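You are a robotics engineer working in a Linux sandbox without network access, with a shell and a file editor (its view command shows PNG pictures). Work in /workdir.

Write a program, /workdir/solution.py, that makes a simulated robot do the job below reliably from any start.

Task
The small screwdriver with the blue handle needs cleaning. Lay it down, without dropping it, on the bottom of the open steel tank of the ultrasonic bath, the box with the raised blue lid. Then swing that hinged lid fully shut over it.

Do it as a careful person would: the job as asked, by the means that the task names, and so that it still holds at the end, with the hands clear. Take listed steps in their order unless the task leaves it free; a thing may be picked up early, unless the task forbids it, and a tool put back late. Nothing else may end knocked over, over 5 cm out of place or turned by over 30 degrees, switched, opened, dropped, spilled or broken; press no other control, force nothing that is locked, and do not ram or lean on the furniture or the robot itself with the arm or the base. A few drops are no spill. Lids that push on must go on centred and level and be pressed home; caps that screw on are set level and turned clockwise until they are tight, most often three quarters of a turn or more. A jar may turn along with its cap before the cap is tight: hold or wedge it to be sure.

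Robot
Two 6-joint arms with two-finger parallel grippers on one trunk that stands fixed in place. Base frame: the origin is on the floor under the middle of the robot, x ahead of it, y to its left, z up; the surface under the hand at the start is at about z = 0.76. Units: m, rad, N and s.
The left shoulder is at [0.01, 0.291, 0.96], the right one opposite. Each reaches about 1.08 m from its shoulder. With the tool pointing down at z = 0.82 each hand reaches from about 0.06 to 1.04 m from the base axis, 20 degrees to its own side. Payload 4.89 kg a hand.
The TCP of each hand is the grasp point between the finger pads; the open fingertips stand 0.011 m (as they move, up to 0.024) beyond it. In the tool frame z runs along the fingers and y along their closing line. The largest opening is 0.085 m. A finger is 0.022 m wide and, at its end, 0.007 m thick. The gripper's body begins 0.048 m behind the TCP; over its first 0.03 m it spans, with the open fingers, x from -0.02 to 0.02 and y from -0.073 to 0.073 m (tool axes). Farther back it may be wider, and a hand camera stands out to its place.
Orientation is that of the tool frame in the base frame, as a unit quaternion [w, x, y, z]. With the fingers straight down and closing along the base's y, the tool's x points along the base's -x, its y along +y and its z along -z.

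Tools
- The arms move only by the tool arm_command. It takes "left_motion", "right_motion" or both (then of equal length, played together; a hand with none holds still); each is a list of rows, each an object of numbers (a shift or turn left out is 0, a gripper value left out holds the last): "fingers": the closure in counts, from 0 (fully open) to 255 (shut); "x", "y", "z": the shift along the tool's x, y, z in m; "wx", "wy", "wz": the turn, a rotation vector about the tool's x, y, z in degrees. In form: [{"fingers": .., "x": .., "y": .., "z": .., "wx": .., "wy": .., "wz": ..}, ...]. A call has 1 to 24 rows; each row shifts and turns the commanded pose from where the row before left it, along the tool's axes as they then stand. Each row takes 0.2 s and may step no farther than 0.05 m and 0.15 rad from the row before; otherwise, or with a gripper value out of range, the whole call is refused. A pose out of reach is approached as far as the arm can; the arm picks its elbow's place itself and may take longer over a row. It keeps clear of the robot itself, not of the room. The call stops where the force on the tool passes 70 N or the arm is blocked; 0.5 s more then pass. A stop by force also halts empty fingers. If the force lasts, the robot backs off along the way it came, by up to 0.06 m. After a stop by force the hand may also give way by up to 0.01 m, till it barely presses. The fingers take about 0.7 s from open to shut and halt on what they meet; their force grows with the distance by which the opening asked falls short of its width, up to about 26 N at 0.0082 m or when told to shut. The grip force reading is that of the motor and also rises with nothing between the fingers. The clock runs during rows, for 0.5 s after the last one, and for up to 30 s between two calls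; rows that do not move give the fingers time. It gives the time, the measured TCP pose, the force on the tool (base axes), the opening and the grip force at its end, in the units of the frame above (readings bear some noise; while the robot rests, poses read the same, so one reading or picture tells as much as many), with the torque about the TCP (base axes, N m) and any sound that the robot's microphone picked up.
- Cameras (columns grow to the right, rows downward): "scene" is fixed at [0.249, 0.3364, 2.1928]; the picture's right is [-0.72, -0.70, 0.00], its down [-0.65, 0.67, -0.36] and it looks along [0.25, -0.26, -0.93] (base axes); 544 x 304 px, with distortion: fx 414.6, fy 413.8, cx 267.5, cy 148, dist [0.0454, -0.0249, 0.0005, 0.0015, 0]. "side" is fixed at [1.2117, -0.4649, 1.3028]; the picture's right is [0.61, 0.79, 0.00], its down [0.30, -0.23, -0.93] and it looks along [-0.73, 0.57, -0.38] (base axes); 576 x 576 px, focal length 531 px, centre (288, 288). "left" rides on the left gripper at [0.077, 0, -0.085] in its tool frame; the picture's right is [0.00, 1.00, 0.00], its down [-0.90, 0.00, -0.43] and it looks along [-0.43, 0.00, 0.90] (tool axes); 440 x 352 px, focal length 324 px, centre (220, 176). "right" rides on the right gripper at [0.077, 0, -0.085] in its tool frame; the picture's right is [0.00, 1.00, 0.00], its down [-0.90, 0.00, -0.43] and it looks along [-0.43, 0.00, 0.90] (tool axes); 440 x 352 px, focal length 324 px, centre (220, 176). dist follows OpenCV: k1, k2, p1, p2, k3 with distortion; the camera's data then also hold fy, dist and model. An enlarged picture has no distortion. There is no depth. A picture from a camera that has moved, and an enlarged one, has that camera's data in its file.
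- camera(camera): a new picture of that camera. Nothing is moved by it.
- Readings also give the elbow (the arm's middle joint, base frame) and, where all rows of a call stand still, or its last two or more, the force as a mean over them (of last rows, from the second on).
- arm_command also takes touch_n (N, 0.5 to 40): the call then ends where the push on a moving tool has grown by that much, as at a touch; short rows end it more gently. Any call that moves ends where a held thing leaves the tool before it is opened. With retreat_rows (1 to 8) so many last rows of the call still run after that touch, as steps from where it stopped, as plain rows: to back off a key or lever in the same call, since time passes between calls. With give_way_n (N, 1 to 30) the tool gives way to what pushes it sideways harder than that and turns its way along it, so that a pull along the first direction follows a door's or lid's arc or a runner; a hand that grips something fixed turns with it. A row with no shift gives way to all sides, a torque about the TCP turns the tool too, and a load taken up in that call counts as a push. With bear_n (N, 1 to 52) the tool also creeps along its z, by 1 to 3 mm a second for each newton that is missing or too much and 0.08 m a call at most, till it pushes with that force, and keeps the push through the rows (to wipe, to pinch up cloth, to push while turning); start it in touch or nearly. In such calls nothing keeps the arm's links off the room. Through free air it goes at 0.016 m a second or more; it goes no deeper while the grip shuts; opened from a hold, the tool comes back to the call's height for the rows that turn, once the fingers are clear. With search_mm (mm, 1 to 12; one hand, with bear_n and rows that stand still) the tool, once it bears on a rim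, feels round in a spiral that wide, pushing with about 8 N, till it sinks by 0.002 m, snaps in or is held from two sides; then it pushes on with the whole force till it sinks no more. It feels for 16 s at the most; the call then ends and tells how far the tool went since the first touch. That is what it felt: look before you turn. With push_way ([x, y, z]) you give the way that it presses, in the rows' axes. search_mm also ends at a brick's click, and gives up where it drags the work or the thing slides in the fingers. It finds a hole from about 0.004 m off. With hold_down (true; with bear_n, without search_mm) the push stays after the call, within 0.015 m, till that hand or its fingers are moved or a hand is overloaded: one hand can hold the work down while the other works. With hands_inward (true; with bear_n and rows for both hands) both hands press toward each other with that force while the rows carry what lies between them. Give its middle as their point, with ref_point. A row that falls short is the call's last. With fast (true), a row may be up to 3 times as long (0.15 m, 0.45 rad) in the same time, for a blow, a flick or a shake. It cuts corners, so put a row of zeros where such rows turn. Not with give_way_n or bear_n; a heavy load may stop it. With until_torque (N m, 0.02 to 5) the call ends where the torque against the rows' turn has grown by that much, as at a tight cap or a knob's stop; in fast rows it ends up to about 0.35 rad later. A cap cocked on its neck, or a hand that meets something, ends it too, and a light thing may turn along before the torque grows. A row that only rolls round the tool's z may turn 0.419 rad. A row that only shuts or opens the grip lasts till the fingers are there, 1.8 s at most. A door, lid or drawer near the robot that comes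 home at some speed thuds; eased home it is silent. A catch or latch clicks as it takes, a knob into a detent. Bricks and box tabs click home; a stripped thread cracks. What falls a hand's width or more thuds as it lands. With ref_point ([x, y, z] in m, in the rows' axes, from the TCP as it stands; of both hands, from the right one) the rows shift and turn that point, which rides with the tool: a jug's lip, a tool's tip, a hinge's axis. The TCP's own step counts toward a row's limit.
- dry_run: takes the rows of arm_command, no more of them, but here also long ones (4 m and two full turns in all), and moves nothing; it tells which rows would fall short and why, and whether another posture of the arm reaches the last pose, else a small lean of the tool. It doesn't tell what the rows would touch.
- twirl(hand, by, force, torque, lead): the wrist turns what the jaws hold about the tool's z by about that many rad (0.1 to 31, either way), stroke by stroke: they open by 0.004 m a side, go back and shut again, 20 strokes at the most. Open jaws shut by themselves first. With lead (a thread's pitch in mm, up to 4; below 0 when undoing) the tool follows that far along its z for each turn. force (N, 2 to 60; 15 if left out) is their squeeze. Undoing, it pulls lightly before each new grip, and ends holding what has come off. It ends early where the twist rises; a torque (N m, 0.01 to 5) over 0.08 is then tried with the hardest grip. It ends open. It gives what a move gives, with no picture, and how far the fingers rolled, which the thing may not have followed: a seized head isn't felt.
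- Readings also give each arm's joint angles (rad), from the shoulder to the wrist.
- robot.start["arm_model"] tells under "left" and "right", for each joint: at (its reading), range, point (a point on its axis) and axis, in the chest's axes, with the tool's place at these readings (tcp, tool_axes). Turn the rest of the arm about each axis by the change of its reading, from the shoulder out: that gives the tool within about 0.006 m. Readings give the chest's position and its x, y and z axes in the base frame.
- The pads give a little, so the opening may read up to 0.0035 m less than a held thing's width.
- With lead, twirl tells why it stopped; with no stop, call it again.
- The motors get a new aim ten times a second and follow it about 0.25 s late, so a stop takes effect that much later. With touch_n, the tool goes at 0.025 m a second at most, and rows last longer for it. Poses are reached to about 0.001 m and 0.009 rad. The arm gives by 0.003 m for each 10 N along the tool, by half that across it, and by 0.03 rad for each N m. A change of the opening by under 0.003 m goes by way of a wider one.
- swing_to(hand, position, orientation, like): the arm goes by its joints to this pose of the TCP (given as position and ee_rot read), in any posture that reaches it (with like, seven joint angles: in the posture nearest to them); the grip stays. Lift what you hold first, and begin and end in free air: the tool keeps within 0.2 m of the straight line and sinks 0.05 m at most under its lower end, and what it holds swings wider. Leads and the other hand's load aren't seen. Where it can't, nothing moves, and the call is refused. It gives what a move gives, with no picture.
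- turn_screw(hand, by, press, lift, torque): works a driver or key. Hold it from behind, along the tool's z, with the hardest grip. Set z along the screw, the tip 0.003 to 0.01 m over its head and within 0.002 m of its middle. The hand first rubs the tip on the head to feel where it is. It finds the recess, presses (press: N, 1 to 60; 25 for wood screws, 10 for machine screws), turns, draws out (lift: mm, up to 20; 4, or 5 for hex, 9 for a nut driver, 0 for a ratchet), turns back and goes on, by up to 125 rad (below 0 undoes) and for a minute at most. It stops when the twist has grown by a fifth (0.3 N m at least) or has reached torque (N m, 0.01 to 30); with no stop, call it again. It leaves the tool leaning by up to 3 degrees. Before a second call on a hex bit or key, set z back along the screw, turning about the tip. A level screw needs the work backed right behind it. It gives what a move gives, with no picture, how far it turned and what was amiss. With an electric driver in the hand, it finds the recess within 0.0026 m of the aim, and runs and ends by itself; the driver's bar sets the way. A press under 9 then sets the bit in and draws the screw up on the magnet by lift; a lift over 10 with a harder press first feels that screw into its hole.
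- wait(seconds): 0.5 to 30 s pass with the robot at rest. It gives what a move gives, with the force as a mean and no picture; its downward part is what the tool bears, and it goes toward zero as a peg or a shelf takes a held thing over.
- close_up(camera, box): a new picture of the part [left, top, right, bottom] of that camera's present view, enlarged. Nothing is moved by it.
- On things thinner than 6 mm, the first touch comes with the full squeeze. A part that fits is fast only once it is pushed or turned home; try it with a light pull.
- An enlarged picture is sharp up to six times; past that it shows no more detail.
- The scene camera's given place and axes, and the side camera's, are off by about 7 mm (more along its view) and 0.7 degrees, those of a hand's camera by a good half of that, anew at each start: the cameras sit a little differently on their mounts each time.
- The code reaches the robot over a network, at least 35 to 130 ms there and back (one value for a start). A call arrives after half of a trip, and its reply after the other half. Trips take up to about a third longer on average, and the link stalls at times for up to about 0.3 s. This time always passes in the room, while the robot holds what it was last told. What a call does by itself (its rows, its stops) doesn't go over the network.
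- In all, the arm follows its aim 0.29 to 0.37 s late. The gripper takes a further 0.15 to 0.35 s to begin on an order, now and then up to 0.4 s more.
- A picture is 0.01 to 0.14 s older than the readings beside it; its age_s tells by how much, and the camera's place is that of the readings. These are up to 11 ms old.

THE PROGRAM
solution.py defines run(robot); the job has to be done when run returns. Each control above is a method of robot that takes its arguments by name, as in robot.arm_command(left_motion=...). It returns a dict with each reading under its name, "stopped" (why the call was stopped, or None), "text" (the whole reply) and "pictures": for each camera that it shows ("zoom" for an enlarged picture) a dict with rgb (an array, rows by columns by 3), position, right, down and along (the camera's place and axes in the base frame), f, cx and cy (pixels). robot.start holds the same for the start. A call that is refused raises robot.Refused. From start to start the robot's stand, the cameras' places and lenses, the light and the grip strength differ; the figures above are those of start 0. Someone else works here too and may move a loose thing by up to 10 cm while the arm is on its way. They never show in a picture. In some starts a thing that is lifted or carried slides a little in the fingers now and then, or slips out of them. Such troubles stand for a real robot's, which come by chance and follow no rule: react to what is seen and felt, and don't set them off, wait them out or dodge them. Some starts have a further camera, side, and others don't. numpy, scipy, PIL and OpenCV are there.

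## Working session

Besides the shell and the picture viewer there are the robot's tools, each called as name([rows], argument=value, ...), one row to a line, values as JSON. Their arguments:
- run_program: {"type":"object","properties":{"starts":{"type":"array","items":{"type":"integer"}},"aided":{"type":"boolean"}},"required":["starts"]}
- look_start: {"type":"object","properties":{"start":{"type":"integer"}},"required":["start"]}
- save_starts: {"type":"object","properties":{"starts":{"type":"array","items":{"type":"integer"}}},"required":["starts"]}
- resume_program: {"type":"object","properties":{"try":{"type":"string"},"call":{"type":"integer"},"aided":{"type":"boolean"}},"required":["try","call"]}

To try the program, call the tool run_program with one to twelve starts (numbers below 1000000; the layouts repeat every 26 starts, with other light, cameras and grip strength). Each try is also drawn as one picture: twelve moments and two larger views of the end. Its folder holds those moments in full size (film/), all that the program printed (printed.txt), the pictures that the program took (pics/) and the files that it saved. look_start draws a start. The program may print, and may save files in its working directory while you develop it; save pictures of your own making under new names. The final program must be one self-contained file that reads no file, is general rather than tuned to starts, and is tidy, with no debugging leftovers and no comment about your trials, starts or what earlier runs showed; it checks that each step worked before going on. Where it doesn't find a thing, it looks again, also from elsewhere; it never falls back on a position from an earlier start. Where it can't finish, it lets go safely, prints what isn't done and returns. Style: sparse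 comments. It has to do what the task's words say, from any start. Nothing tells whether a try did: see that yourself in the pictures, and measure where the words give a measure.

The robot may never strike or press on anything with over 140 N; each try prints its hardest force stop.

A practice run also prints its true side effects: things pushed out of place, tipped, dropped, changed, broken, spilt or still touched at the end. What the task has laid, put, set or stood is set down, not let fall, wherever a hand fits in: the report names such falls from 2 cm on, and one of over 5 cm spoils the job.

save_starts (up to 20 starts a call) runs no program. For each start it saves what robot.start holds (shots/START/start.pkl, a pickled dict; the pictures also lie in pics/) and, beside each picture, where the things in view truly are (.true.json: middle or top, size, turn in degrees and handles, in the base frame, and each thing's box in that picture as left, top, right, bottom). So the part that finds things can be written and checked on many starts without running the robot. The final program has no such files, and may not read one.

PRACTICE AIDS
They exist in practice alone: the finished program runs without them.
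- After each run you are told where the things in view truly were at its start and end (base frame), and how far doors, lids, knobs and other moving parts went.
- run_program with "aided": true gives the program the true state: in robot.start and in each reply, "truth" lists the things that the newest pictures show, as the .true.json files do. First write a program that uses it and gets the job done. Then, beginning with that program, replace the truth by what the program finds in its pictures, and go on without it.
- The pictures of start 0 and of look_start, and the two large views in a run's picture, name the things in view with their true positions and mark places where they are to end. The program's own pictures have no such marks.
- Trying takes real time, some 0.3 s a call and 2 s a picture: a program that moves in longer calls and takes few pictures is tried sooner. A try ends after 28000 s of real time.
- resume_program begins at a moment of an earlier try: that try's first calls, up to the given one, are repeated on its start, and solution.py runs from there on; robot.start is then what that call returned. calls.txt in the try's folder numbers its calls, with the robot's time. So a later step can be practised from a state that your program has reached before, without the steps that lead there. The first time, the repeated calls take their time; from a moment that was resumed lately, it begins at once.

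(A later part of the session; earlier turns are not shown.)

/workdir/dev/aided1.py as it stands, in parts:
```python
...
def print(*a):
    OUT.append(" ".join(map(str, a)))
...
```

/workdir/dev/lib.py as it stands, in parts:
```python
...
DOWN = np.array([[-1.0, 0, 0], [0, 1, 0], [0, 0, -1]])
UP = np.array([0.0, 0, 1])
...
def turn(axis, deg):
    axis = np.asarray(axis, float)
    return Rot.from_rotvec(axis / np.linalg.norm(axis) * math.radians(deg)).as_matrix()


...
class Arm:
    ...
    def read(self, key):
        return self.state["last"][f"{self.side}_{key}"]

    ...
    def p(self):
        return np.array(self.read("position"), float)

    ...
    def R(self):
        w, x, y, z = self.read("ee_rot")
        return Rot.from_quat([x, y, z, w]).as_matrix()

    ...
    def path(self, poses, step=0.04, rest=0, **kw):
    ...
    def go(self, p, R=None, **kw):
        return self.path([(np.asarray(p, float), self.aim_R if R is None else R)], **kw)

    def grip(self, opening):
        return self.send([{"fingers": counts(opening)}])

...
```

run_program(starts=[1,2,3,4,5,6,7,8], aided=true)

```text
start 1: the program ran to its end; ended at 150 s after 104 calls; force stops 0; side effects: none; picture: runs/006_start1/film.png
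truly, at the start (base frame, m): stubby screwdriver middle [0.744, 0.289, 0.768], turned 142.0 degrees; bath tank top [0.56, -0.308, 0.814], turned -180.0 degrees; bath lid middle [0.56, -0.377, 0.941], turned to 100.0 degrees (shut 0.0, open 100.0); ultrasonic bath plug middle [0.33, -0.438, 0.84], turned -180.0 degrees; start button middle [0.505, -0.232, 0.813], slid to -0.0 (shut 0.0, open 0.002); measuring jug middle [0.29, -0.29, 0.832], turned 90.0 degrees; ultrasonic bath middle [0.56, -0.292, 0.82], turned -180.0 degrees; ultrasonic bath cord middle [0.389, -0.393, 0.771]
truly, at the end (base frame, m): stubby screwdriver middle [0.558, -0.296, 0.822], turned 160.0 degrees; bath lid middle [0.56, -0.305, 0.883], turned to -0.0 degrees (shut 0.0, open 100.0); ultrasonic bath middle [0.56, -0.292, 0.82], turned 180.0 degrees; start button middle [0.505, -0.232, 0.813], slid to -0.0 (shut 0.0, open 0.002); ultrasonic bath plug middle [0.33, -0.438, 0.84], turned -180.0 degrees; test lead socket middle [0.506, 0.318, 0.78], turned -30.0 degrees; esc key middle [0.543, 0.522, 0.778], slid to -0.0 (shut 0.0, open 0.003); ultrasonic bath cord middle [0.389, -0.393, 0.771]; measuring jug middle [0.29, -0.29, 0.832], turned 90.0 degrees; ordinal key middle [0.569, 0.521, 0.778], slid to -0.0 (shut 0.0, open 0.003); sponge middle [0.78, -0.25, 0.776]; function one key middle [0.543, 0.561, 0.778], slid to -0.0 (shut 0.0, open 0.003); one key middle [0.569, 0.541, 0.778], slid to -0.0 (shut 0.0, open 0.003); tab key middle [0.589, 0.526, 0.778], slid to -0.0 (shut 0.0, open 0.003); earthing snap middle [0.574, 0.492, 0.765], turned 90.0 degrees; two key middle [0.569, 0.561, 0.778], slid to -0.0 (shut 0.0, open 0.003)
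truly, parts that move: bath lid turns from 0 (shut) to 100 (open) degrees: 100 at the start, -0 to 100 on the way, -0 at the end; start button slides from 0 (shut) to 2 (open) mm: -0 at the start, -0 to -0 on the way, -0 at the end; charging button slides from 0 (shut) to 2 (open) mm: -0 at the start, -0 to -0 on the way, -0 at the end; ctrl key slides from 0 (shut) to 3 (open) mm: -0 at the start, -0 to -0 on the way, -0 at the end; shift key slides from 0 (shut) to 3 (open) mm: -0 at the start, -0 to -0 on the way, -0 at the end; esc key slides from 0 (shut) to 3 (open) mm: -0 at the start, -0 to -0 on the way, -0 at the end; ordinal key slides from 0 (shut) to 3 (open) mm: -0 at the start, -0 to -0 on the way, -0 at the end; function one key slides from 0 (shut) to 3 (open) mm: -0 at the start, -0 to -0 on the way, -0 at the end

start 2: the program ran to its end; ended at 161 s after 104 calls; force stops 0; side effects: none; picture: runs/006_start2/film.png
truly, at the start (base frame, m): stubby screwdriver middle [0.744, 0.339, 0.768], turned 142.0 degrees; bath tank top [0.56, -0.258, 0.814], turned -180.0 degrees; bath lid middle [0.56, -0.327, 0.941], turned to 100.0 degrees (shut 0.0, open 100.0); ultrasonic bath middle [0.56, -0.242, 0.82], turned -180.0 degrees; start button middle [0.505, -0.182, 0.813], slid to -0.0 (shut 0.0, open 0.002); charging button middle [0.571, 0.262, 0.794], slid to -0.0 (shut 0.0, open 0.002); test weight middle [0.67, 0.095, 0.787], turned -90.0 degrees; phone middle [0.655, 0.215, 0.797], turned 90.0 degrees
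truly, at the end (base frame, m): stubby screwdriver middle [0.559, -0.244, 0.822], turned 160.0 degrees; bath tank top [0.562, -0.256, 0.814], turned -179.0 degrees; bath lid middle [0.562, -0.253, 0.883], turned to -0.0 degrees (shut 0.0, open 100.0); ultrasonic bath middle [0.562, -0.239, 0.82], turned -179.0 degrees; start button middle [0.506, -0.18, 0.813], slid to -0.0 (shut 0.0, open 0.002); test lead socket middle [0.506, 0.368, 0.78], turned -30.0 degrees; ultrasonic bath plug middle [0.33, -0.388, 0.84], turned 180.0 degrees; ultrasonic bath cord middle [0.39, -0.342, 0.771]; measuring jug middle [0.29, -0.24, 0.832], turned 90.0 degrees; sponge middle [0.78, -0.2, 0.776]; esc key middle [0.543, 0.572, 0.778], slid to -0.0 (shut 0.0, open 0.003); usb extension lead middle [0.554, 0.318, 0.763]; ordinal key middle [0.569, 0.571, 0.778], slid to -0.0 (shut 0.0, open 0.003); link lead middle [0.608, 0.485, 0.764]; earthing snap middle [0.574, 0.542, 0.765], turned 90.0 degrees; banana plug middle [0.614, 0.486, 0.765], turned -83.0 degrees
truly, parts that move: bath lid turns from 0 (shut) to 100 (open) degrees: 100 at the start, -0 to 100 on the way, -0 at the end; start button slides from 0 (shut) to 2 (open) mm: -0 at the start, -0 to -0 on the way, -0 at the end; charging button slides from 0 (shut) to 2 (open) mm: -0 at the start, -0 to -0 on the way, -0 at the end; ctrl key slides from 0 (shut) to 3 (open) mm: -0 at the start, -0 to -0 on the way, -0 at the end; shift key slides from 0 (shut) to 3 (open) mm: -0 at the start, -0 to -0 on the way, -0 at the end; esc key slides from 0 (shut) to 3 (open) mm: -0 at the start, -0 to -0 on the way, -0 at the end; ordinal key slides from 0 (shut) to 3 (open) mm: -0 at the start, -0 to -0 on the way, -0 at the end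; tab key slides from 0 (shut) to 3 (open) mm: -0 at the start, -0 to -0 on the way, -0 at the end

start 3: the program ran to its end; ended at 163 s after 104 calls; force stops 0; side effects: none; picture: runs/006_start3/film.png
truly, at the start (base frame, m): stubby screwdriver middle [0.744, 0.389, 0.768], turned 142.0 degrees; bath tank top [0.56, -0.208, 0.814], turned -180.0 degrees; bath lid middle [0.56, -0.277, 0.941], turned to 100.0 degrees (shut 0.0, open 100.0); start button middle [0.505, -0.132, 0.813], slid to -0.0 (shut 0.0, open 0.002); ultrasonic bath middle [0.56, -0.192, 0.82], turned -180.0 degrees; measuring jug middle [0.29, -0.19, 0.832], turned 90.0 degrees; ultrasonic bath cord middle [0.389, -0.293, 0.771]; test weight middle [0.67, 0.145, 0.787], turned -90.0 degrees; charging button middle [0.571, 0.312, 0.794], slid to -0.0 (shut 0.0, open 0.002); test weight middle [0.67, 0.09, 0.781], turned -90.0 degrees
truly, at the end (base frame, m): stubby screwdriver middle [0.56, -0.194, 0.822], turned 160.0 degrees; bath lid middle [0.56, -0.204, 0.883], turned to -0.0 degrees (shut 0.0, open 100.0); ultrasonic bath middle [0.56, -0.191, 0.82], turned -180.0 degrees; start button middle [0.505, -0.131, 0.813], slid to -0.0 (shut 0.0, open 0.002); test lead socket middle [0.506, 0.418, 0.78], turned -30.0 degrees; ultrasonic bath plug middle [0.33, -0.338, 0.84], turned 180.0 degrees; charging button middle [0.571, 0.312, 0.794], slid to -0.0 (shut 0.0, open 0.002); ultrasonic bath cord middle [0.389, -0.293, 0.771]; measuring jug middle [0.29, -0.19, 0.832], turned 90.0 degrees; sponge middle [0.78, -0.15, 0.776]; usb extension lead middle [0.554, 0.368, 0.763]; usb plug middle [0.507, 0.286, 0.764], turned -91.0 degrees; banana plug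 middle [0.598, 0.535, 0.765], turned -87.0 degrees; link lead middle [0.608, 0.535, 0.764]; esc key middle [0.543, 0.622, 0.778], slid to -0.0 (shut 0.0, open 0.003); usb socket middle [0.65, 0.393, 0.766], turned 90.0 degrees
truly, parts that move: bath lid turns from 0 (shut) to 100 (open) degrees: 100 at the start, -0 to 100 on the way, -0 at the end; start button slides from 0 (shut) to 2 (open) mm: -0 at the start, -0 to -0 on the way, -0 at the end; charging button slides from 0 (shut) to 2 (open) mm: -0 at the start, -0 to -0 on the way, -0 at the end; ctrl key slides from 0 (shut) to 3 (open) mm: -0 at the start, -0 to -0 on the way, -0 at the end; shift key slides from 0 (shut) to 3 (open) mm: -0 at the start, -0 to -0 on the way, -0 at the end; esc key slides from 0 (shut) to 3 (open) mm: -0 at the start, -0 to -0 on the way, -0 at the end; isolator switch turns from -45 (shut) to 45 (open) degrees: -45 at the start, -45 to -45 on the way, -45 at the end

start 4: the program ran to its end; ended at 159 s after 104 calls; force stops 0; side effects: none; picture: runs/006_start4/film.png
truly, at the start (base frame, m): stubby screwdriver middle [0.744, 0.289, 0.768], turned 142.0 degrees; bath tank top [0.56, -0.308, 0.814], turned -180.0 degrees; bath lid middle [0.56, -0.377, 0.941], turned to 100.0 degrees (shut 0.0, open 100.0); ultrasonic bath plug middle [0.33, -0.438, 0.84], turned -180.0 degrees; charging button middle [0.571, 0.212, 0.794], slid to -0.0 (shut 0.0, open 0.002); start button middle [0.505, -0.232, 0.813], slid to -0.0 (shut 0.0, open 0.002); usb plug middle [0.507, 0.186, 0.764], turned -91.0 degrees; measuring jug middle [0.29, -0.29, 0.832], turned 90.0 degrees; phone middle [0.655, 0.165, 0.797], turned 90.0 degrees; ultrasonic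 bath middle [0.56, -0.292, 0.82], turned -180.0 degrees; test weight middle [0.67, 0.045, 0.787], turned -90.0 degrees; charging power bank middle [0.641, 0.173, 0.776], turned 90.0 degrees; test weight middle [0.67, -0.01, 0.781], turned -90.0 degrees; ultrasonic bath cord middle [0.389, -0.393, 0.771]; usb extension lead middle [0.554, 0.268, 0.763]; test lead socket middle [0.506, 0.318, 0.78], turned -30.0 degrees
truly, at the end (base frame, m): stubby screwdriver middle [0.561, -0.292, 0.822], turned 161.0 degrees; bath lid middle [0.56, -0.304, 0.883], turned to -0.0 degrees (shut 0.0, open 100.0); ultrasonic bath middle [0.56, -0.29, 0.82], turned -179.0 degrees; start button middle [0.504, -0.231, 0.813], slid to -0.0 (shut 0.0, open 0.002); ultrasonic bath plug middle [0.33, -0.438, 0.84], turned 180.0 degrees; test lead socket middle [0.506, 0.318, 0.78], turned -30.0 degrees; esc key middle [0.543, 0.522, 0.778], slid to -0.0 (shut 0.0, open 0.003); ultrasonic bath cord middle [0.389, -0.393, 0.771]; measuring jug middle [0.29, -0.29, 0.832], turned 90.0 degrees; ordinal key middle [0.569, 0.521, 0.778], slid to -0.0 (shut 0.0, open 0.003); sponge middle [0.78, -0.25, 0.776]; one key middle [0.569, 0.541, 0.778], slid to -0.0 (shut 0.0, open 0.003); function one key middle [0.543, 0.561, 0.778], slid to -0.0 (shut 0.0, open 0.003); tab key middle [0.589, 0.526, 0.778], slid to -0.0 (shut 0.0, open 0.003); earthing snap middle [0.574, 0.492, 0.765], turned 90.0 degrees; two key middle [0.569, 0.561, 0.778], slid to -0.0 (shut 0.0, open 0.003)
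truly, parts that move: bath lid turns from 0 (shut) to 100 (open) degrees: 100 at the start, -0 to 100 on the way, -0 at the end; charging button slides from 0 (shut) to 2 (open) mm: -0 at the start, -0 to -0 on the way, -0 at the end; start button slides from 0 (shut) to 2 (open) mm: -0 at the start, -0 to -0 on the way, -0 at the end; ctrl key slides from 0 (shut) to 3 (open) mm: -0 at the start, -0 to -0 on the way, -0 at the end; shift key slides from 0 (shut) to 3 (open) mm: -0 at the start, -0 to -0 on the way, -0 at the end; esc key slides from 0 (shut) to 3 (open) mm: -0 at the start, -0 to -0 on the way, -0 at the end; ordinal key slides from 0 (shut) to 3 (open) mm: -0 at the start, -0 to -0 on the way, -0 at the end; one key slides from 0 (shut) to 3 (open) mm: -0 at the start, -0 to -0 on the way, -0 at the end

start 5: the program ran to its end; ended at 161 s after 104 calls; force stops 0; side effects: none; picture: runs/006_start5/film.png
truly, at the start (base frame, m): stubby screwdriver middle [0.744, 0.339, 0.768], turned 142.0 degrees; bath tank top [0.56, -0.258, 0.814], turned -180.0 degrees; bath lid middle [0.56, -0.327, 0.941], turned to 100.0 degrees (shut 0.0, open 100.0); ultrasonic bath plug middle [0.33, -0.388, 0.84], turned -180.0 degrees; start button middle [0.505, -0.182, 0.813], slid to -0.0 (shut 0.0, open 0.002); ultrasonic bath middle [0.56, -0.242, 0.82], turned -180.0 degrees; test weight middle [0.67, 0.095, 0.787], turned -90.0 degrees; test weight middle [0.67, 0.04, 0.781], turned -90.0 degrees; charging button middle [0.571, 0.262, 0.794], slid to -0.0 (shut 0.0, open 0.002); phone middle [0.655, 0.215, 0.797], turned 90.0 degrees; ultrasonic bath cord middle [0.389, -0.343, 0.771]; usb plug middle [0.507, 0.236, 0.764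], turned -91.0 degrees
truly, at the end (base frame, m): stubby screwdriver middle [0.56, -0.245, 0.822], turned 162.0 degrees; bath lid middle [0.571, -0.248, 0.883], turned to -0.0 degrees (shut 0.0, open 100.0); ultrasonic bath middle [0.57, -0.235, 0.82], turned -178.0 degrees; start button middle [0.513, -0.177, 0.813], slid to -0.0 (shut 0.0, open 0.002); test lead socket middle [0.506, 0.368, 0.78], turned -30.0 degrees; ultrasonic bath plug middle [0.33, -0.388, 0.84], turned 180.0 degrees; ultrasonic bath cord middle [0.396, -0.339, 0.773]; measuring jug middle [0.29, -0.24, 0.832], turned 90.0 degrees; sponge middle [0.78, -0.2, 0.776]; esc key middle [0.543, 0.572, 0.778], slid to -0.0 (shut 0.0, open 0.003); usb extension lead middle [0.554, 0.318, 0.763]; ordinal key middle [0.569, 0.571, 0.778], slid to -0.0 (shut 0.0, open 0.003); link lead middle [0.608, 0.485, 0.764]; earthing lead middle [0.614, 0.492, 0.765]; one key middle [0.569, 0.591, 0.778], slid to -0.0 (shut 0.0, open 0.003); tab key middle [0.589, 0.576, 0.778], slid to -0.0 (shut 0.0, open 0.003)
truly, parts that move: bath lid turns from 0 (shut) to 100 (open) degrees: 100 at the start, -0 to 100 on the way, -0 at the end; start button slides from 0 (shut) to 2 (open) mm: -0 at the start, -0 to -0 on the way, -0 at the end; charging button slides from 0 (shut) to 2 (open) mm: -0 at the start, -0 to -0 on the way, -0 at the end; ctrl key slides from 0 (shut) to 3 (open) mm: -0 at the start, -0 to -0 on the way, -0 at the end; shift key slides from 0 (shut) to 3 (open) mm: -0 at the start, -0 to -0 on the way, -0 at the end; esc key slides from 0 (shut) to 3 (open) mm: -0 at the start, -0 to -0 on the way, -0 at the end; ordinal key slides from 0 (shut) to 3 (open) mm: -0 at the start, -0 to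 -0 on the way, -0 at the end; one key slides from 0 (shut) to 3 (open) mm: -0 at the start, -0 to -0 on the way, -0 at the end

start 6: the program ran to its end; ended at 158 s after 104 calls; force stops 0; side effects: none; picture: runs/006_start6/film.png
truly, at the start (base frame, m): stubby screwdriver middle [0.744, 0.389, 0.768], turned 142.0 degrees; bath tank top [0.56, -0.208, 0.814], turned -180.0 degrees; bath lid middle [0.56, -0.277, 0.941], turned to 100.0 degrees (shut 0.0, open 100.0); ultrasonic bath plug middle [0.33, -0.338, 0.84], turned -180.0 degrees; start button middle [0.505, -0.132, 0.813], slid to -0.0 (shut 0.0, open 0.002); ultrasonic bath middle [0.56, -0.192, 0.82], turned -180.0 degrees
truly, at the end (base frame, m): stubby screwdriver middle [0.557, -0.195, 0.822], turned 160.0 degrees; bath lid middle [0.56, -0.205, 0.883], turned to -0.0 degrees (shut 0.0, open 100.0); ultrasonic bath middle [0.56, -0.191, 0.82], turned -180.0 degrees; start button middle [0.505, -0.132, 0.813], slid to -0.0 (shut 0.0, open 0.002); test lead socket middle [0.506, 0.418, 0.78], turned -30.0 degrees; ultrasonic bath plug middle [0.33, -0.338, 0.84], turned -180.0 degrees; ultrasonic bath cord middle [0.389, -0.293, 0.771]; usb extension lead middle [0.554, 0.368, 0.763]; measuring jug middle [0.29, -0.19, 0.832], turned 90.0 degrees; sponge middle [0.78, -0.15, 0.776]; usb plug middle [0.507, 0.286, 0.764], turned -91.0 degrees; link lead middle [0.608, 0.535, 0.764]; usb socket middle [0.65, 0.393, 0.766], turned 90.0 degrees; esc key middle [0.543, 0.622, 0.778], slid to -0.0 (shut 0.0, open 0.003); phone middle [0.655, 0.265, 0.797], turned 90.0 degrees; earthing lead middle [0.614, 0.542, 0.765]
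truly, parts that move: bath lid turns from 0 (shut) to 100 (open) degrees: 100 at the start, -0 to 100 on the way, -0 at the end; start button slides from 0 (shut) to 2 (open) mm: -0 at the start, -0 to -0 on the way, -0 at the end; charging button slides from 0 (shut) to 2 (open) mm: -0 at the start, -0 to -0 on the way, -0 at the end; ctrl key slides from 0 (shut) to 3 (open) mm: -0 at the start, -0 to -0 on the way, -0 at the end; esc key slides from 0 (shut) to 3 (open) mm: -0 at the start, -0 to -0 on the way, -0 at the end; isolator switch turns from -45 (shut) to 45 (open) degrees: -45 at the start, -45 to -45 on the way, -45 at the end

start 7: the program ran to its end; ended at 153 s after 104 calls; force stops 0; side effects: none; picture: runs/006_start7/film.png
truly, at the start (base frame, m): stubby screwdriver middle [0.744, 0.289, 0.768], turned 142.0 degrees; bath tank top [0.56, -0.308, 0.814], turned -180.0 degrees; bath lid middle [0.56, -0.377, 0.941], turned to 100.0 degrees (shut 0.0, open 100.0); ultrasonic bath plug middle [0.33, -0.438, 0.84], turned -180.0 degrees; charging button middle [0.571, 0.212, 0.794], slid to -0.0 (shut 0.0, open 0.002); usb plug middle [0.507, 0.187, 0.764], turned -91.0 degrees; phone middle [0.655, 0.165, 0.797], turned 90.0 degrees; ultrasonic bath middle [0.56, -0.291, 0.82], turned -180.0 degrees; start button middle [0.505, -0.232, 0.813], slid to -0.0 (shut 0.0, open 0.002); measuring jug middle [0.29, -0.29, 0.832], turned 90.0 degrees; charging power bank middle [0.641, 0.173, 0.776], turned 90.0 degrees; ultrasonic bath cord middle [0.389, -0.393, 0.771]; test weight middle [0.67, 0.045, 0.787], turned -90.0 degrees; test lead socket middle [0.506, 0.318, 0.78], turned -30.0 degrees; usb extension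 lead middle [0.554, 0.268, 0.763]; test weight middle [0.67, -0.01, 0.781], turned -90.0 degrees
truly, at the end (base frame, m): stubby screwdriver middle [0.558, -0.292, 0.822], turned 160.0 degrees; bath lid middle [0.56, -0.304, 0.883], turned to -0.0 degrees (shut 0.0, open 100.0); ultrasonic bath middle [0.56, -0.29, 0.82], turned -179.0 degrees; start button middle [0.504, -0.231, 0.813], slid to -0.0 (shut 0.0, open 0.002); ultrasonic bath plug middle [0.33, -0.438, 0.84], turned -180.0 degrees; test lead socket middle [0.506, 0.318, 0.78], turned -30.0 degrees; esc key middle [0.542, 0.522, 0.778], slid to -0.0 (shut 0.0, open 0.003); ultrasonic bath cord middle [0.389, -0.393, 0.771]; measuring jug middle [0.29, -0.29, 0.832], turned 90.0 degrees; ordinal key middle [0.568, 0.521, 0.778], slid to -0.0 (shut 0.0, open 0.003); sponge middle [0.78, -0.25, 0.776]; function one key middle [0.543, 0.561, 0.778], slid to -0.0 (shut 0.0, open 0.003); one key middle [0.569, 0.541, 0.778], slid to -0.0 (shut 0.0, open 0.003); tab key middle [0.588, 0.526, 0.778], slid to -0.0 (shut 0.0, open 0.003); earthing snap middle [0.574, 0.492, 0.765], turned 90.0 degrees; two key middle [0.569, 0.561, 0.778], slid to -0.0 (shut 0.0, open 0.003)
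truly, parts that move: bath lid turns from 0 (shut) to 100 (open) degrees: 100 at the start, -0 to 100 on the way, -0 at the end; charging button slides from 0 (shut) to 2 (open) mm: -0 at the start, -0 to -0 on the way, -0 at the end; start button slides from 0 (shut) to 2 (open) mm: -0 at the start, -0 to -0 on the way, -0 at the end; ctrl key slides from 0 (shut) to 3 (open) mm: -0 at the start, -0 to -0 on the way, -0 at the end; shift key slides from 0 (shut) to 3 (open) mm: -0 at the start, -0 to -0 on the way, -0 at the end; esc key slides from 0 (shut) to 3 (open) mm: -0 at the start, -0 to -0 on the way, -0 at the end; ordinal key slides from 0 (shut) to 3 (open) mm: -0 at the start, -0 to -0 on the way, -0 at the end; function one key slides from 0 (shut) to 3 (open) mm: -0 at the start, -0 to -0 on the way, -0 at the end

start 8: the program ran to its end; ended at 165 s after 104 calls; force stops 0; side effects: none; picture: runs/006_start8/film.png
truly, at the start (base frame, m): stubby screwdriver middle [0.744, 0.339, 0.768], turned 142.0 degrees; bath tank top [0.56, -0.258, 0.814], turned -180.0 degrees; bath lid middle [0.56, -0.327, 0.941], turned to 100.0 degrees (shut 0.0, open 100.0); ultrasonic bath middle [0.56, -0.241, 0.82], turned -180.0 degrees; start button middle [0.505, -0.182, 0.813], slid to -0.0 (shut 0.0, open 0.002); ultrasonic bath plug middle [0.33, -0.388, 0.84], turned -180.0 degrees; ultrasonic bath cord middle [0.389, -0.343, 0.771]; measuring jug middle [0.29, -0.24, 0.832], turned 90.0 degrees
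truly, at the end (base frame, m): stubby screwdriver middle [0.558, -0.245, 0.822], turned 160.0 degrees; bath lid middle [0.562, -0.254, 0.883], turned to -0.0 degrees (shut 0.0, open 100.0); ultrasonic bath middle [0.562, -0.241, 0.82], turned -180.0 degrees; start button middle [0.507, -0.181, 0.813], slid to -0.0 (shut 0.0, open 0.002); test lead socket middle [0.506, 0.368, 0.78], turned -30.0 degrees; ultrasonic bath plug middle [0.33, -0.388, 0.84], turned -180.0 degrees; ultrasonic bath cord middle [0.39, -0.342, 0.771]; measuring jug middle [0.29, -0.24, 0.832], turned 90.0 degrees; sponge middle [0.78, -0.2, 0.776]; esc key middle [0.542, 0.572, 0.778], slid to -0.0 (shut 0.0, open 0.003); usb extension lead middle [0.554, 0.318, 0.763]; ordinal key middle [0.568, 0.571, 0.778], slid to -0.0 (shut 0.0, open 0.003); link lead middle [0.608, 0.485, 0.764]; earthing snap middle [0.574, 0.542, 0.765], turned 90.0 degrees; earthing lead middle [0.614, 0.492, 0.765]; tab key middle [0.588, 0.576, 0.778], slid to -0.0 (shut 0.0, open 0.003)
truly, parts that move: bath lid turns from 0 (shut) to 100 (open) degrees: 100 at the start, -0 to 100 on the way, -0 at the end; start button slides from 0 (shut) to 2 (open) mm: -0 at the start, -0 to -0 on the way, -0 at the end; charging button slides from 0 (shut) to 2 (open) mm: -0 at the start, -0 to -0 on the way, -0 at the end; ctrl key slides from 0 (shut) to 3 (open) mm: -0 at the start, -0 to -0 on the way, -0 at the end; shift key slides from 0 (shut) to 3 (open) mm: -0 at the start, -0 to -0 on the way, -0 at the end; esc key slides from 0 (shut) to 3 (open) mm: -0 at the start, -0 to -0 on the way, -0 at the end; ordinal key slides from 0 (shut) to 3 (open) mm: -0 at the start, -0 to -0 on the way, -0 at the end; tab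 key slides from 0 (shut) to 3 (open) mm: -0 at the start, -0 to -0 on the way, -0 at the end
```

```bash
cd /workdir; for s in 1 2 3 4 5 6 7 8; do echo "== $s"; grep -v '^err' runs/006_start$s/out.txt | sed 's/array//g; s/, /,/g; s/  */ /g' | cut -c1-170; done
```

```text
== 1
left touch [ 0.1 -1.9 1.1] True
 grip (([ 0.0209,-0. , 0.0123]),0,0.0153) 34.8 [-0.2,-0.9,0.6]
 lift (([0.0211,0.0003,0.0127]),0,0.0153)
 carried (([ 0.0208,-0.0001, 0.0125]),0,0.0153)
 down 0.0005 (([ 0.0219,-0.0003, 0.0123]),0,0.0153)
right touch [ 1.4 0.4 -3.4] False
 grip (([0.0302,0.0001,0.0163]),0,0.0176) 34.8 [0.5,-0.4,0.7]
 lift (([0.0297,0. ,0.0165]),0,0.0176)
 over (([0.03 ,0.0002,0.0165]),0,0.0176)
 in tank [0.0259 0.002 0.0366] vs 0.0244 [0.826,0.842] (([ 0.0297,-0.0001, 0.0166]),0,0.0176)
 released [0.558,-0.296,0.822] [0.5,4.1,-1.0] 0.0241 [0.0257 0.0019 0.0365]
[(75,84.8,''),(55,64.5,''),(35,35.1,''),(15,14.4,''),(8,7.5,''),(4,4.8,''),(2,1.3,''),(0,-0.0,''),(-2,-0.0,'')]
end [0.558,-0.296,0.822] -0.0
== 2
left touch [ 1.2 -0.7 1.1] True
 grip (([ 0.0224,-0.0001, 0.0127]),0,0.0148) 38.5 [0.0,-0.5,-0.1]
 lift (([ 0.0221,-0.0006, 0.0128]),0,0.0148)
 carried (([ 0.0221,-0. , 0.0125]),0,0.0148)
 down 0.0001 (([ 0.0218,-0.0003, 0.0131]),0,0.0148)
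right touch [ 0. -1. -3.5] True
 grip (([0.029 ,0.0003,0.0173]),0,0.0179) 38.7 [0.9,-0.4,0.3]
 lift (([0.0285,0.0007,0.0178]),0,0.0179)
 over (([ 0.0286,-0.0001, 0.0173]),1,0.0179)
 in tank [0.0248 0.0031 0.0303] vs 0.0251 [0.819,0.835] (([0.0285,0.0002,0.0174]),0,0.0179)
 released [0.558,-0.246,0.822] [-1.5,-2.4,-0.1] 0.018 [0.0246 0.0022 0.0299]
heard: thud 156.7
[(75,84.6,''),(55,63.8,''),(35,35.6,''),(15,15.6,''),(8,8.1,''),(4,4.9,''),(2,2.2,''),(0,1.1,''),(-2,-0.0,'')]
end [0.559,-0.244,0.822] -0.0
== 3
left touch [1.3 0.3 0.7] True
 grip (([0.0215,0.0005,0.0118]),0,0.015) 34.8 [0.3,-0.1,-0.1]
 lift (([0.0218,0.0004,0.0119]),0,0.015)
 carried (([0.0223,0.0001,0.0117]),0,0.015)
 down 0.0004 (([0.0212,0.0005,0.0124]),0,0.015)
right touch [ 0.5 0.1 -3.5] False
 grip (([ 0.0282,-0.0002, 0.018 ]),0,0.018) 34.7 [0.1,0.3,1.2]
 lift (([ 0.0278,-0.0004, 0.018 ]),0,0.018)
 over (([ 0.0276,-0.0005, 0.0179]),0,0.018)
 in tank [0.0253 0.0033 0.0314] vs 0.0258 [0.819,0.836] (([0.0281,0.0001,0.0183]),1,0.018)
 released [0.56,-0.195,0.822] [-1.3,-3.9,-0.1] 0.0205 [0.025 0.0022 0.0315]
[(75,84.2,''),(55,64.0,''),(35,35.2,''),(15,15.0,''),(8,8.6,''),(4,4.2,''),(2,2.8,''),(0,0.1,''),(-2,-0.0,'')]
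end [0.56,-0.194,0.822] -0.0
== 4
left touch [-0.9 -0.5 1. ] True
 grip (([ 0.0196,-0.0004, 0.0133]),0,0.0149) 34.6 [-0.6,-0.5,3.2]
 lift (([ 0.0196,-0.001 , 0.0123]),0,0.0149)
 carried (([ 0.0197,-0.0011, 0.0133]),0,0.0149)
 down -0.0002 (([ 0.019 ,-0.0009, 0.0133]),0,0.0149)
right touch [-0.4 -0.4 -3.6] True
 grip (([0.0263,0.0003,0.0174]),0,0.0177) 34.1 [-0.6,-0.1,-0.1]
 lift (([ 0.0274,-0.0001, 0.0176]),0,0.0177)
 over (([ 0.0266,-0.0003, 0.017 ]),0,0.0177)
 in tank [0.0255 0.0046 0.0318] vs 0.0253 [0.82,0.836] (([ 0.0271,-0. , 0.0179]),0,0.0177)
 released [0.561,-0.293,0.822] [-0.6,-7.1,1.4] 0.0203 [0.0254 0.0041 0.0318]
[(75,84.9,''),(55,63.6,''),(35,35.7,''),(15,16.2,''),(8,7.8,''),(4,4.6,''),(2,2.5,''),(0,0.9,''),(-2,-0.0,'')]
end [0.561,-0.292,0.822] -0.0
== 5
left touch [-0.4 -1. 0.5] True
 grip (([ 0.0213,-0.0003, 0.0123]),0,0.0156) 42.6 [0.9,0.5,-0.4]
 lift (([ 0.0206,-0.0001, 0.0121]),0,0.0156)
 carried (([ 0.0209,-0.0001, 0.0124]),1,0.0146)
 down 0.0002 (([ 0.0212,-0.0007, 0.0127]),1,0.0146)
right touch [-0.5 -1.8 -3.4] False
 grip (([ 0.0274,-0.0004, 0.0171]),0,0.0183) 42.7 [-0.2,-0.5,0.5]
 lift (([0.0272,0.0006,0.0179]),1,0.0183)
 over (([0.0268,0.0006,0.0176]),1,0.0183)
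 in tank [0.0249 0.0022 0.0292] vs 0.0253 [0.818,0.834] (([ 0.0273,-0.0004, 0.0172]),1,0.0183)
 released [0.559,-0.247,0.826] [-0.8,-1.5,-0.6] 0.0183 [0.0248 0.0019 0.0291]
MOVED bath tank [0.56,-0.258,0.814] [0.56,-0.254,0.831] 123.4
MOVED bath tank [0.56,-0.254,0.831] [0.571,-0.251,0.814] 125.1
[(75,84.4,''),(55,63.9,''),(35,35.3,''),(15,16.3,''),(8,8.2,''),(4,4.5,''),(2,2.5,''),(0,0.7,''),(-2,-0.0,'')]
end [0.56,-0.245,0.822] -0.0
== 6
left touch [-0.3 0.4 0.9] True
 grip (([ 0.0203,-0.0004, 0.0136]),0,0.0147) 19.8 [-0.2,0.2,-0.5]
 lift (([ 0.0212,-0.0004, 0.0139]),1,0.0147)
 carried (([ 0.0213,-0.0008, 0.0136]),1,0.0147)
 down 0.0001 (([0.0214,0.0001,0.0142]),1,0.0147)
right touch [ 0.5 1.8 -3.2] False
 grip (([ 0.0288,-0.0002, 0.0163]),0,0.018) 19.9 [-0.2,0.2,0.0]
 lift (([0.0291,0. ,0.016 ]),0,0.018)
 over (([ 0.0295,-0.0002, 0.0168]),0,0.018)
 in tank [0.0244 0.0019 0.0324] vs 0.0243 [0.822,0.838] (([ 0.0289,-0.0007, 0.0164]),0,0.018)
 released [0.557,-0.195,0.822] [0.9,3.6,-0.4] 0.0212 [0.0242 0.0025 0.0323]
[(75,84.7,''),(55,63.7,''),(35,35.5,''),(15,16.0,''),(8,7.4,''),(4,4.8,''),(2,1.9,''),(0,0.1,''),(-2,-0.0,'')]
end [0.557,-0.195,0.822] -0.0
== 7
left touch [-1.6 -0.3 1. ] True
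 grip (([ 0.0198,-0.0003, 0.0127]),1,0.0149) 25.9 [0.0,-0.8,-1.0]
 lift (([ 0.0201,-0.0003, 0.0138]),1,0.0149)
 carried (([ 0.02 ,-0.001 , 0.0135]),1,0.0149)
 down 0.0003 (([ 0.0199,-0.0009, 0.013 ]),1,0.0149)
right touch [ 1.1 2.3 -3.4] True
 grip (([ 0.0293,-0.0006, 0.0164]),0,0.0181) 25.5 [0.7,0.9,0.1]
 lift (([0.0293,0.0001,0.0169]),0,0.0181)
 over (([ 0.0296,-0.0003, 0.0162]),0,0.0181)
 in tank [0.0256 0.0032 0.0295] vs 0.0243 [0.819,0.835] (([ 0.0292,-0.0002, 0.0166]),0,0.0181)
 released [0.558,-0.296,0.827] [2.4,-3.7,-0.7] 0.0181 [0.0252 0.0027 0.0296]
heard: thud 148.8
[(75,84.7,''),(55,64.1,''),(35,35.6,''),(15,15.6,''),(8,8.1,''),(4,4.6,''),(2,2.3,''),(0,0.8,''),(-2,-0.0,'')]
end [0.558,-0.292,0.822] -0.0
== 8
left touch [-0.2 0.5 1.2] True
 grip (([ 0.0207,-0.0006, 0.013 ]),0,0.0147) 27.1 [-0.3,-0.1,-0.1]
 lift (([ 0.0205,-0.0002, 0.0131]),0,0.0147)
 carried (([ 0.0208,-0.0007, 0.013 ]),0,0.0147)
 down -0.0001 (([ 0.0207,-0.0005, 0.0128]),0,0.0147)
right touch [ 1.4 0.1 -3.4] False
 grip (([ 0.0295,-0. , 0.0162]),0,0.0179) 26.6 [-0.2,0.1,0.6]
 lift (([ 0.0294,-0.0002, 0.0166]),0,0.0179)
 over (([0.0288,0.0004,0.0166]),0,0.0179)
 in tank [0.0247 0.0026 0.0293] vs 0.0241 [0.819,0.835] (([ 0.0283,-0.0003, 0.0163]),1,0.0179)
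 released [0.557,-0.245,0.827] [-1.8,0.4,-0.2] 0.0179 [0.0244 0.0026 0.0293]
[(75,84.5,''),(55,64.0,''),(35,35.2,''),(15,15.3,''),(8,8.2,''),(4,4.6,''),(2,2.0,''),(0,0.9,''),(-2,-0.0,'')]
end [0.558,-0.245,0.822] -0.0
```

```bash
cd /workdir
cat dev/lib.py > solution.py; cat >> solution.py <<'E'

def run(robot):
    T = {}
    def hook(r):
        for t in r.get("truth", []): T[t["name"]] = t
        st["heard"] += [l for l in r["text"].split("\n") if "heard" in l]
    st = {"last": robot.start, "hook": hook, "heard": []}
    L = Arm(robot, "left", st); R = Arm(robot, "right", st)
    hook(robot.start)
    L.go([0.45, 0.4, 1.2], DOWN)
    b = np.array(T["bath tank"]["top"])
    R.go([b[0], b[1] + 0.02, 1.1], DOWN); R.grip(0.010); print(R.read("opening"))
    hook(robot.camera(camera="right"))
    for a in (0, 15, 30, 45):
        Rm = turn(UP, -a) @ DOWN
        b = np.array(T["bath tank"]["top"])
        R.go(b + [0, 0.015, 0.2], Rm); R.go(b + [0, 0.008, 0.07], Rm); R.go(b + [0, 0.003, 0.05], Rm);  R.go(b + [0, 0.003, 0.05], Rm)
        r = R.go(b + [0, 0.003, 0.027], Rm, step=0.002, touch_n=2)
        out = [a, (R.p - b).round(4), bool(r["stopped"])]
        for s in (1, -1):
            r = R.go(b + [0, 0.003 + s * 0.009, 0.027], Rm, step=0.0005, touch_n=1.5)
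            out += [round(R.p[1] - b[1], 4), bool(r["stopped"]), R.read("ft_force")[1]]
            R.go(b + [0, 0.003, 0.027], Rm, step=0.002)
        print(out, T["bath tank"]["top"], T["bath lid"]["now"])
        R.go(b + [0, 0.003, 0.05], Rm); R.go(b + [0, 0.012, 0.09], Rm)
    R.go(b + [0, 0.015, 0.26], DOWN)
    piv = np.array(T["bath lid"]["pivot"])
    gap = 0.026
    R.grip(gap)
    def fork(deg, back=0.0, low=45, ins=0.010):
        phi = np.interp(deg, [10, 96], [low, 96])
        Rm = turn([1, 0, 0], phi - 90) @ DOWN
        edge = piv + 0.134 * np.array([0, math.cos(math.radians(deg)), math.sin(math.radians(deg))])
        return edge - Rm[:, 1] * gap / 2 + Rm[:, 2] * (ins - 0.024 - back), Rm
    R.go(*fork(95, 0.06)); R.go(*fork(95), step=0.005, touch_n=4)
    R.path([fork(x) for x in np.linspace(95, 8, 24)])
    for low in (45, 30):
        for n in (1, 8, 24, 48):
            res = []
            for rep in range(4):
                R.go(*fork(5, low=low), step=0.003)
                a0 = T["bath lid"]["now"]; st["heard"] = []
                R.path([fork(x, low=low) for x in np.linspace(5, -1.5, n + 1)[1:]])
                res.append((a0, T["bath lid"]["now"], len(st["heard"])))
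            print(low, n, res)
    R.go(*fork(3, low=30), step=0.003)
    o = []
    for x in np.arange(2.75, -1.6, -0.25):
        st["heard"] = []
        R.go(*fork(x, low=30)); o.append((float(x), T["bath lid"]["now"], len(st["heard"])))
    print(o)
    robot.close_up(camera="right", box=[120, 130, 320, 290])
    R.go(*fork(-2, 0.06, low=30), step=0.01)
E
```

```text
(no output)
```

run_program(starts=[2], aided=true)

```text
start 2: the program ran to its end; ended at 328 s after 146 calls; force stops 0; side effects: none; picture: runs/007_start2/film.png
truly, at the start (base frame, m): stubby screwdriver middle [0.744, 0.339, 0.768], turned 142.0 degrees; bath tank top [0.56, -0.258, 0.814], turned -180.0 degrees; bath lid middle [0.56, -0.327, 0.941], turned to 100.0 degrees (shut 0.0, open 100.0); ultrasonic bath middle [0.56, -0.242, 0.82], turned -180.0 degrees; start button middle [0.505, -0.182, 0.813], slid to -0.0 (shut 0.0, open 0.002); charging button middle [0.571, 0.262, 0.794], slid to -0.0 (shut 0.0, open 0.002); test weight middle [0.67, 0.095, 0.787], turned -90.0 degrees; phone middle [0.655, 0.215, 0.797], turned 90.0 degrees
truly, at the end (base frame, m): stubby screwdriver middle [0.744, 0.339, 0.768], turned 142.0 degrees; bath tank top [0.56, -0.258, 0.814], turned 180.0 degrees; bath lid middle [0.56, -0.256, 0.883], turned to -0.0 degrees (shut 0.0, open 100.0); start button middle [0.505, -0.182, 0.813], slid to -0.0 (shut 0.0, open 0.002); ultrasonic bath middle [0.56, -0.242, 0.82], turned 180.0 degrees; test weight middle [0.67, 0.04, 0.781], turned -90.0 degrees; sponge middle [0.78, -0.2, 0.776]; test weight middle [0.67, 0.095, 0.787], turned -90.0 degrees; measuring jug middle [0.29, -0.24, 0.832], turned 90.0 degrees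; ultrasonic bath cord middle [0.389, -0.343, 0.771]; ultrasonic bath plug middle [0.33, -0.388, 0.84], turned -180.0 degrees; test lead middle [0.804, 0.094, 0.764]; phone middle [0.655, 0.215, 0.797], turned 90.0 degrees; charging power bank middle [0.641, 0.223, 0.776], turned 90.0 degrees; usb plug middle [0.507, 0.236, 0.764], turned -91.0 degrees; charging button middle [0.571, 0.262, 0.794], slid to -0.0 (shut 0.0, open 0.002)
truly, parts that move: bath lid turns from 0 (shut) to 100 (open) degrees: 100 at the start, -0 to 100 on the way, -0 at the end; start button slides from 0 (shut) to 2 (open) mm: -0 at the start, -0 to -0 on the way, -0 at the end; charging button slides from 0 (shut) to 2 (open) mm: -0 at the start, -0 to -0 on the way, -0 at the end; isolator switch turns from -45 (shut) to 45 (open) degrees: -45 at the start, -45 to -45 on the way, -45 at the end
0.0102
[0, array([0.0013, 0.0036, 0.0287]), False, np.float64(0.0055), True, -0.9, np.float64(0.0023), True, 0.1] [0.56, -0.258, 0.814] 100.0
[15, array([-0.0007,  0.0039,  0.0278]), True, np.float64(0.0039), True, -0.7, np.float64(0.0027), True, -0.5] [0.56, -0.258, 0.814] 100.0
[30, array([-0.0004,  0.0014,  0.0268]), False, np.float64(0.0047), True, 0.3, np.float64(-0.0004), True, 0.0] [0.56, -0.258, 0.814] 100.0
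[45, array([0.0001, 0.0021, 0.0278]), False, np.float64(0.0097), True, -0.6, np.float64(-0.0057), False, 0.2] [0.56, -0.258, 0.814] 100.0
45 1 [(6.0, -0.0, 1), (4.8, -0.0, 1), (4.5, -0.0, 1), (5.7, -0.0, 1)]
45 8 [(4.8, -0.0, 0), (5.1, -0.0, 0), (4.9, -0.0, 0), (4.7, -0.0, 1)]
45 24 [(5.1, -0.0, 1), (5.3, -0.0, 0), (4.6, -0.0, 0), (5.1, -0.0, 0)]
45 48 [(4.9, -0.0, 0), (5.0, -0.0, 0), (5.0, 0.1, 0), (5.0, -0.0, 0)]
30 1 [(5.4, -0.0, 1), (4.9, -0.0, 1), (5.2, -0.0, 1), (5.1, -0.0, 1)]
30 8 [(4.8, -0.0, 0), (4.9, -0.0, 0), (5.0, -0.0, 0), (5.5, -0.0, 0)]
30 24 [(5.0, -0.0, 0), (4.9, -0.0, 0), (5.1, -0.0, 0), (4.5, -0.0, 0)]
30 48 [(5.2, -0.0, 0), (5.3, -0.0, 0), (5.1, -0.0, 0), (4.9, -0.0, 0)]
[(2.75, 3.0, 0), (2.5, 2.6, 0), (2.25, 2.8, 0), (2.0, 1.7, 0), (1.75, 2.0, 0), (1.5, 1.9, 0), (1.25, 1.6, 0), (1.0, 1.1, 0), (0.75, 0.9, 0), (0.5, 0.5, 0), (0.25, 0.5, 0), (0.0, -0.0, 0), (-0.25, -0.0, 0), (-0.5, -0.0, 0), (-0.75, -0.0, 0), (-1.0, -0.0, 0), (-1.25, -0.0, 0), (-1.5, -0.0, 0)]
```

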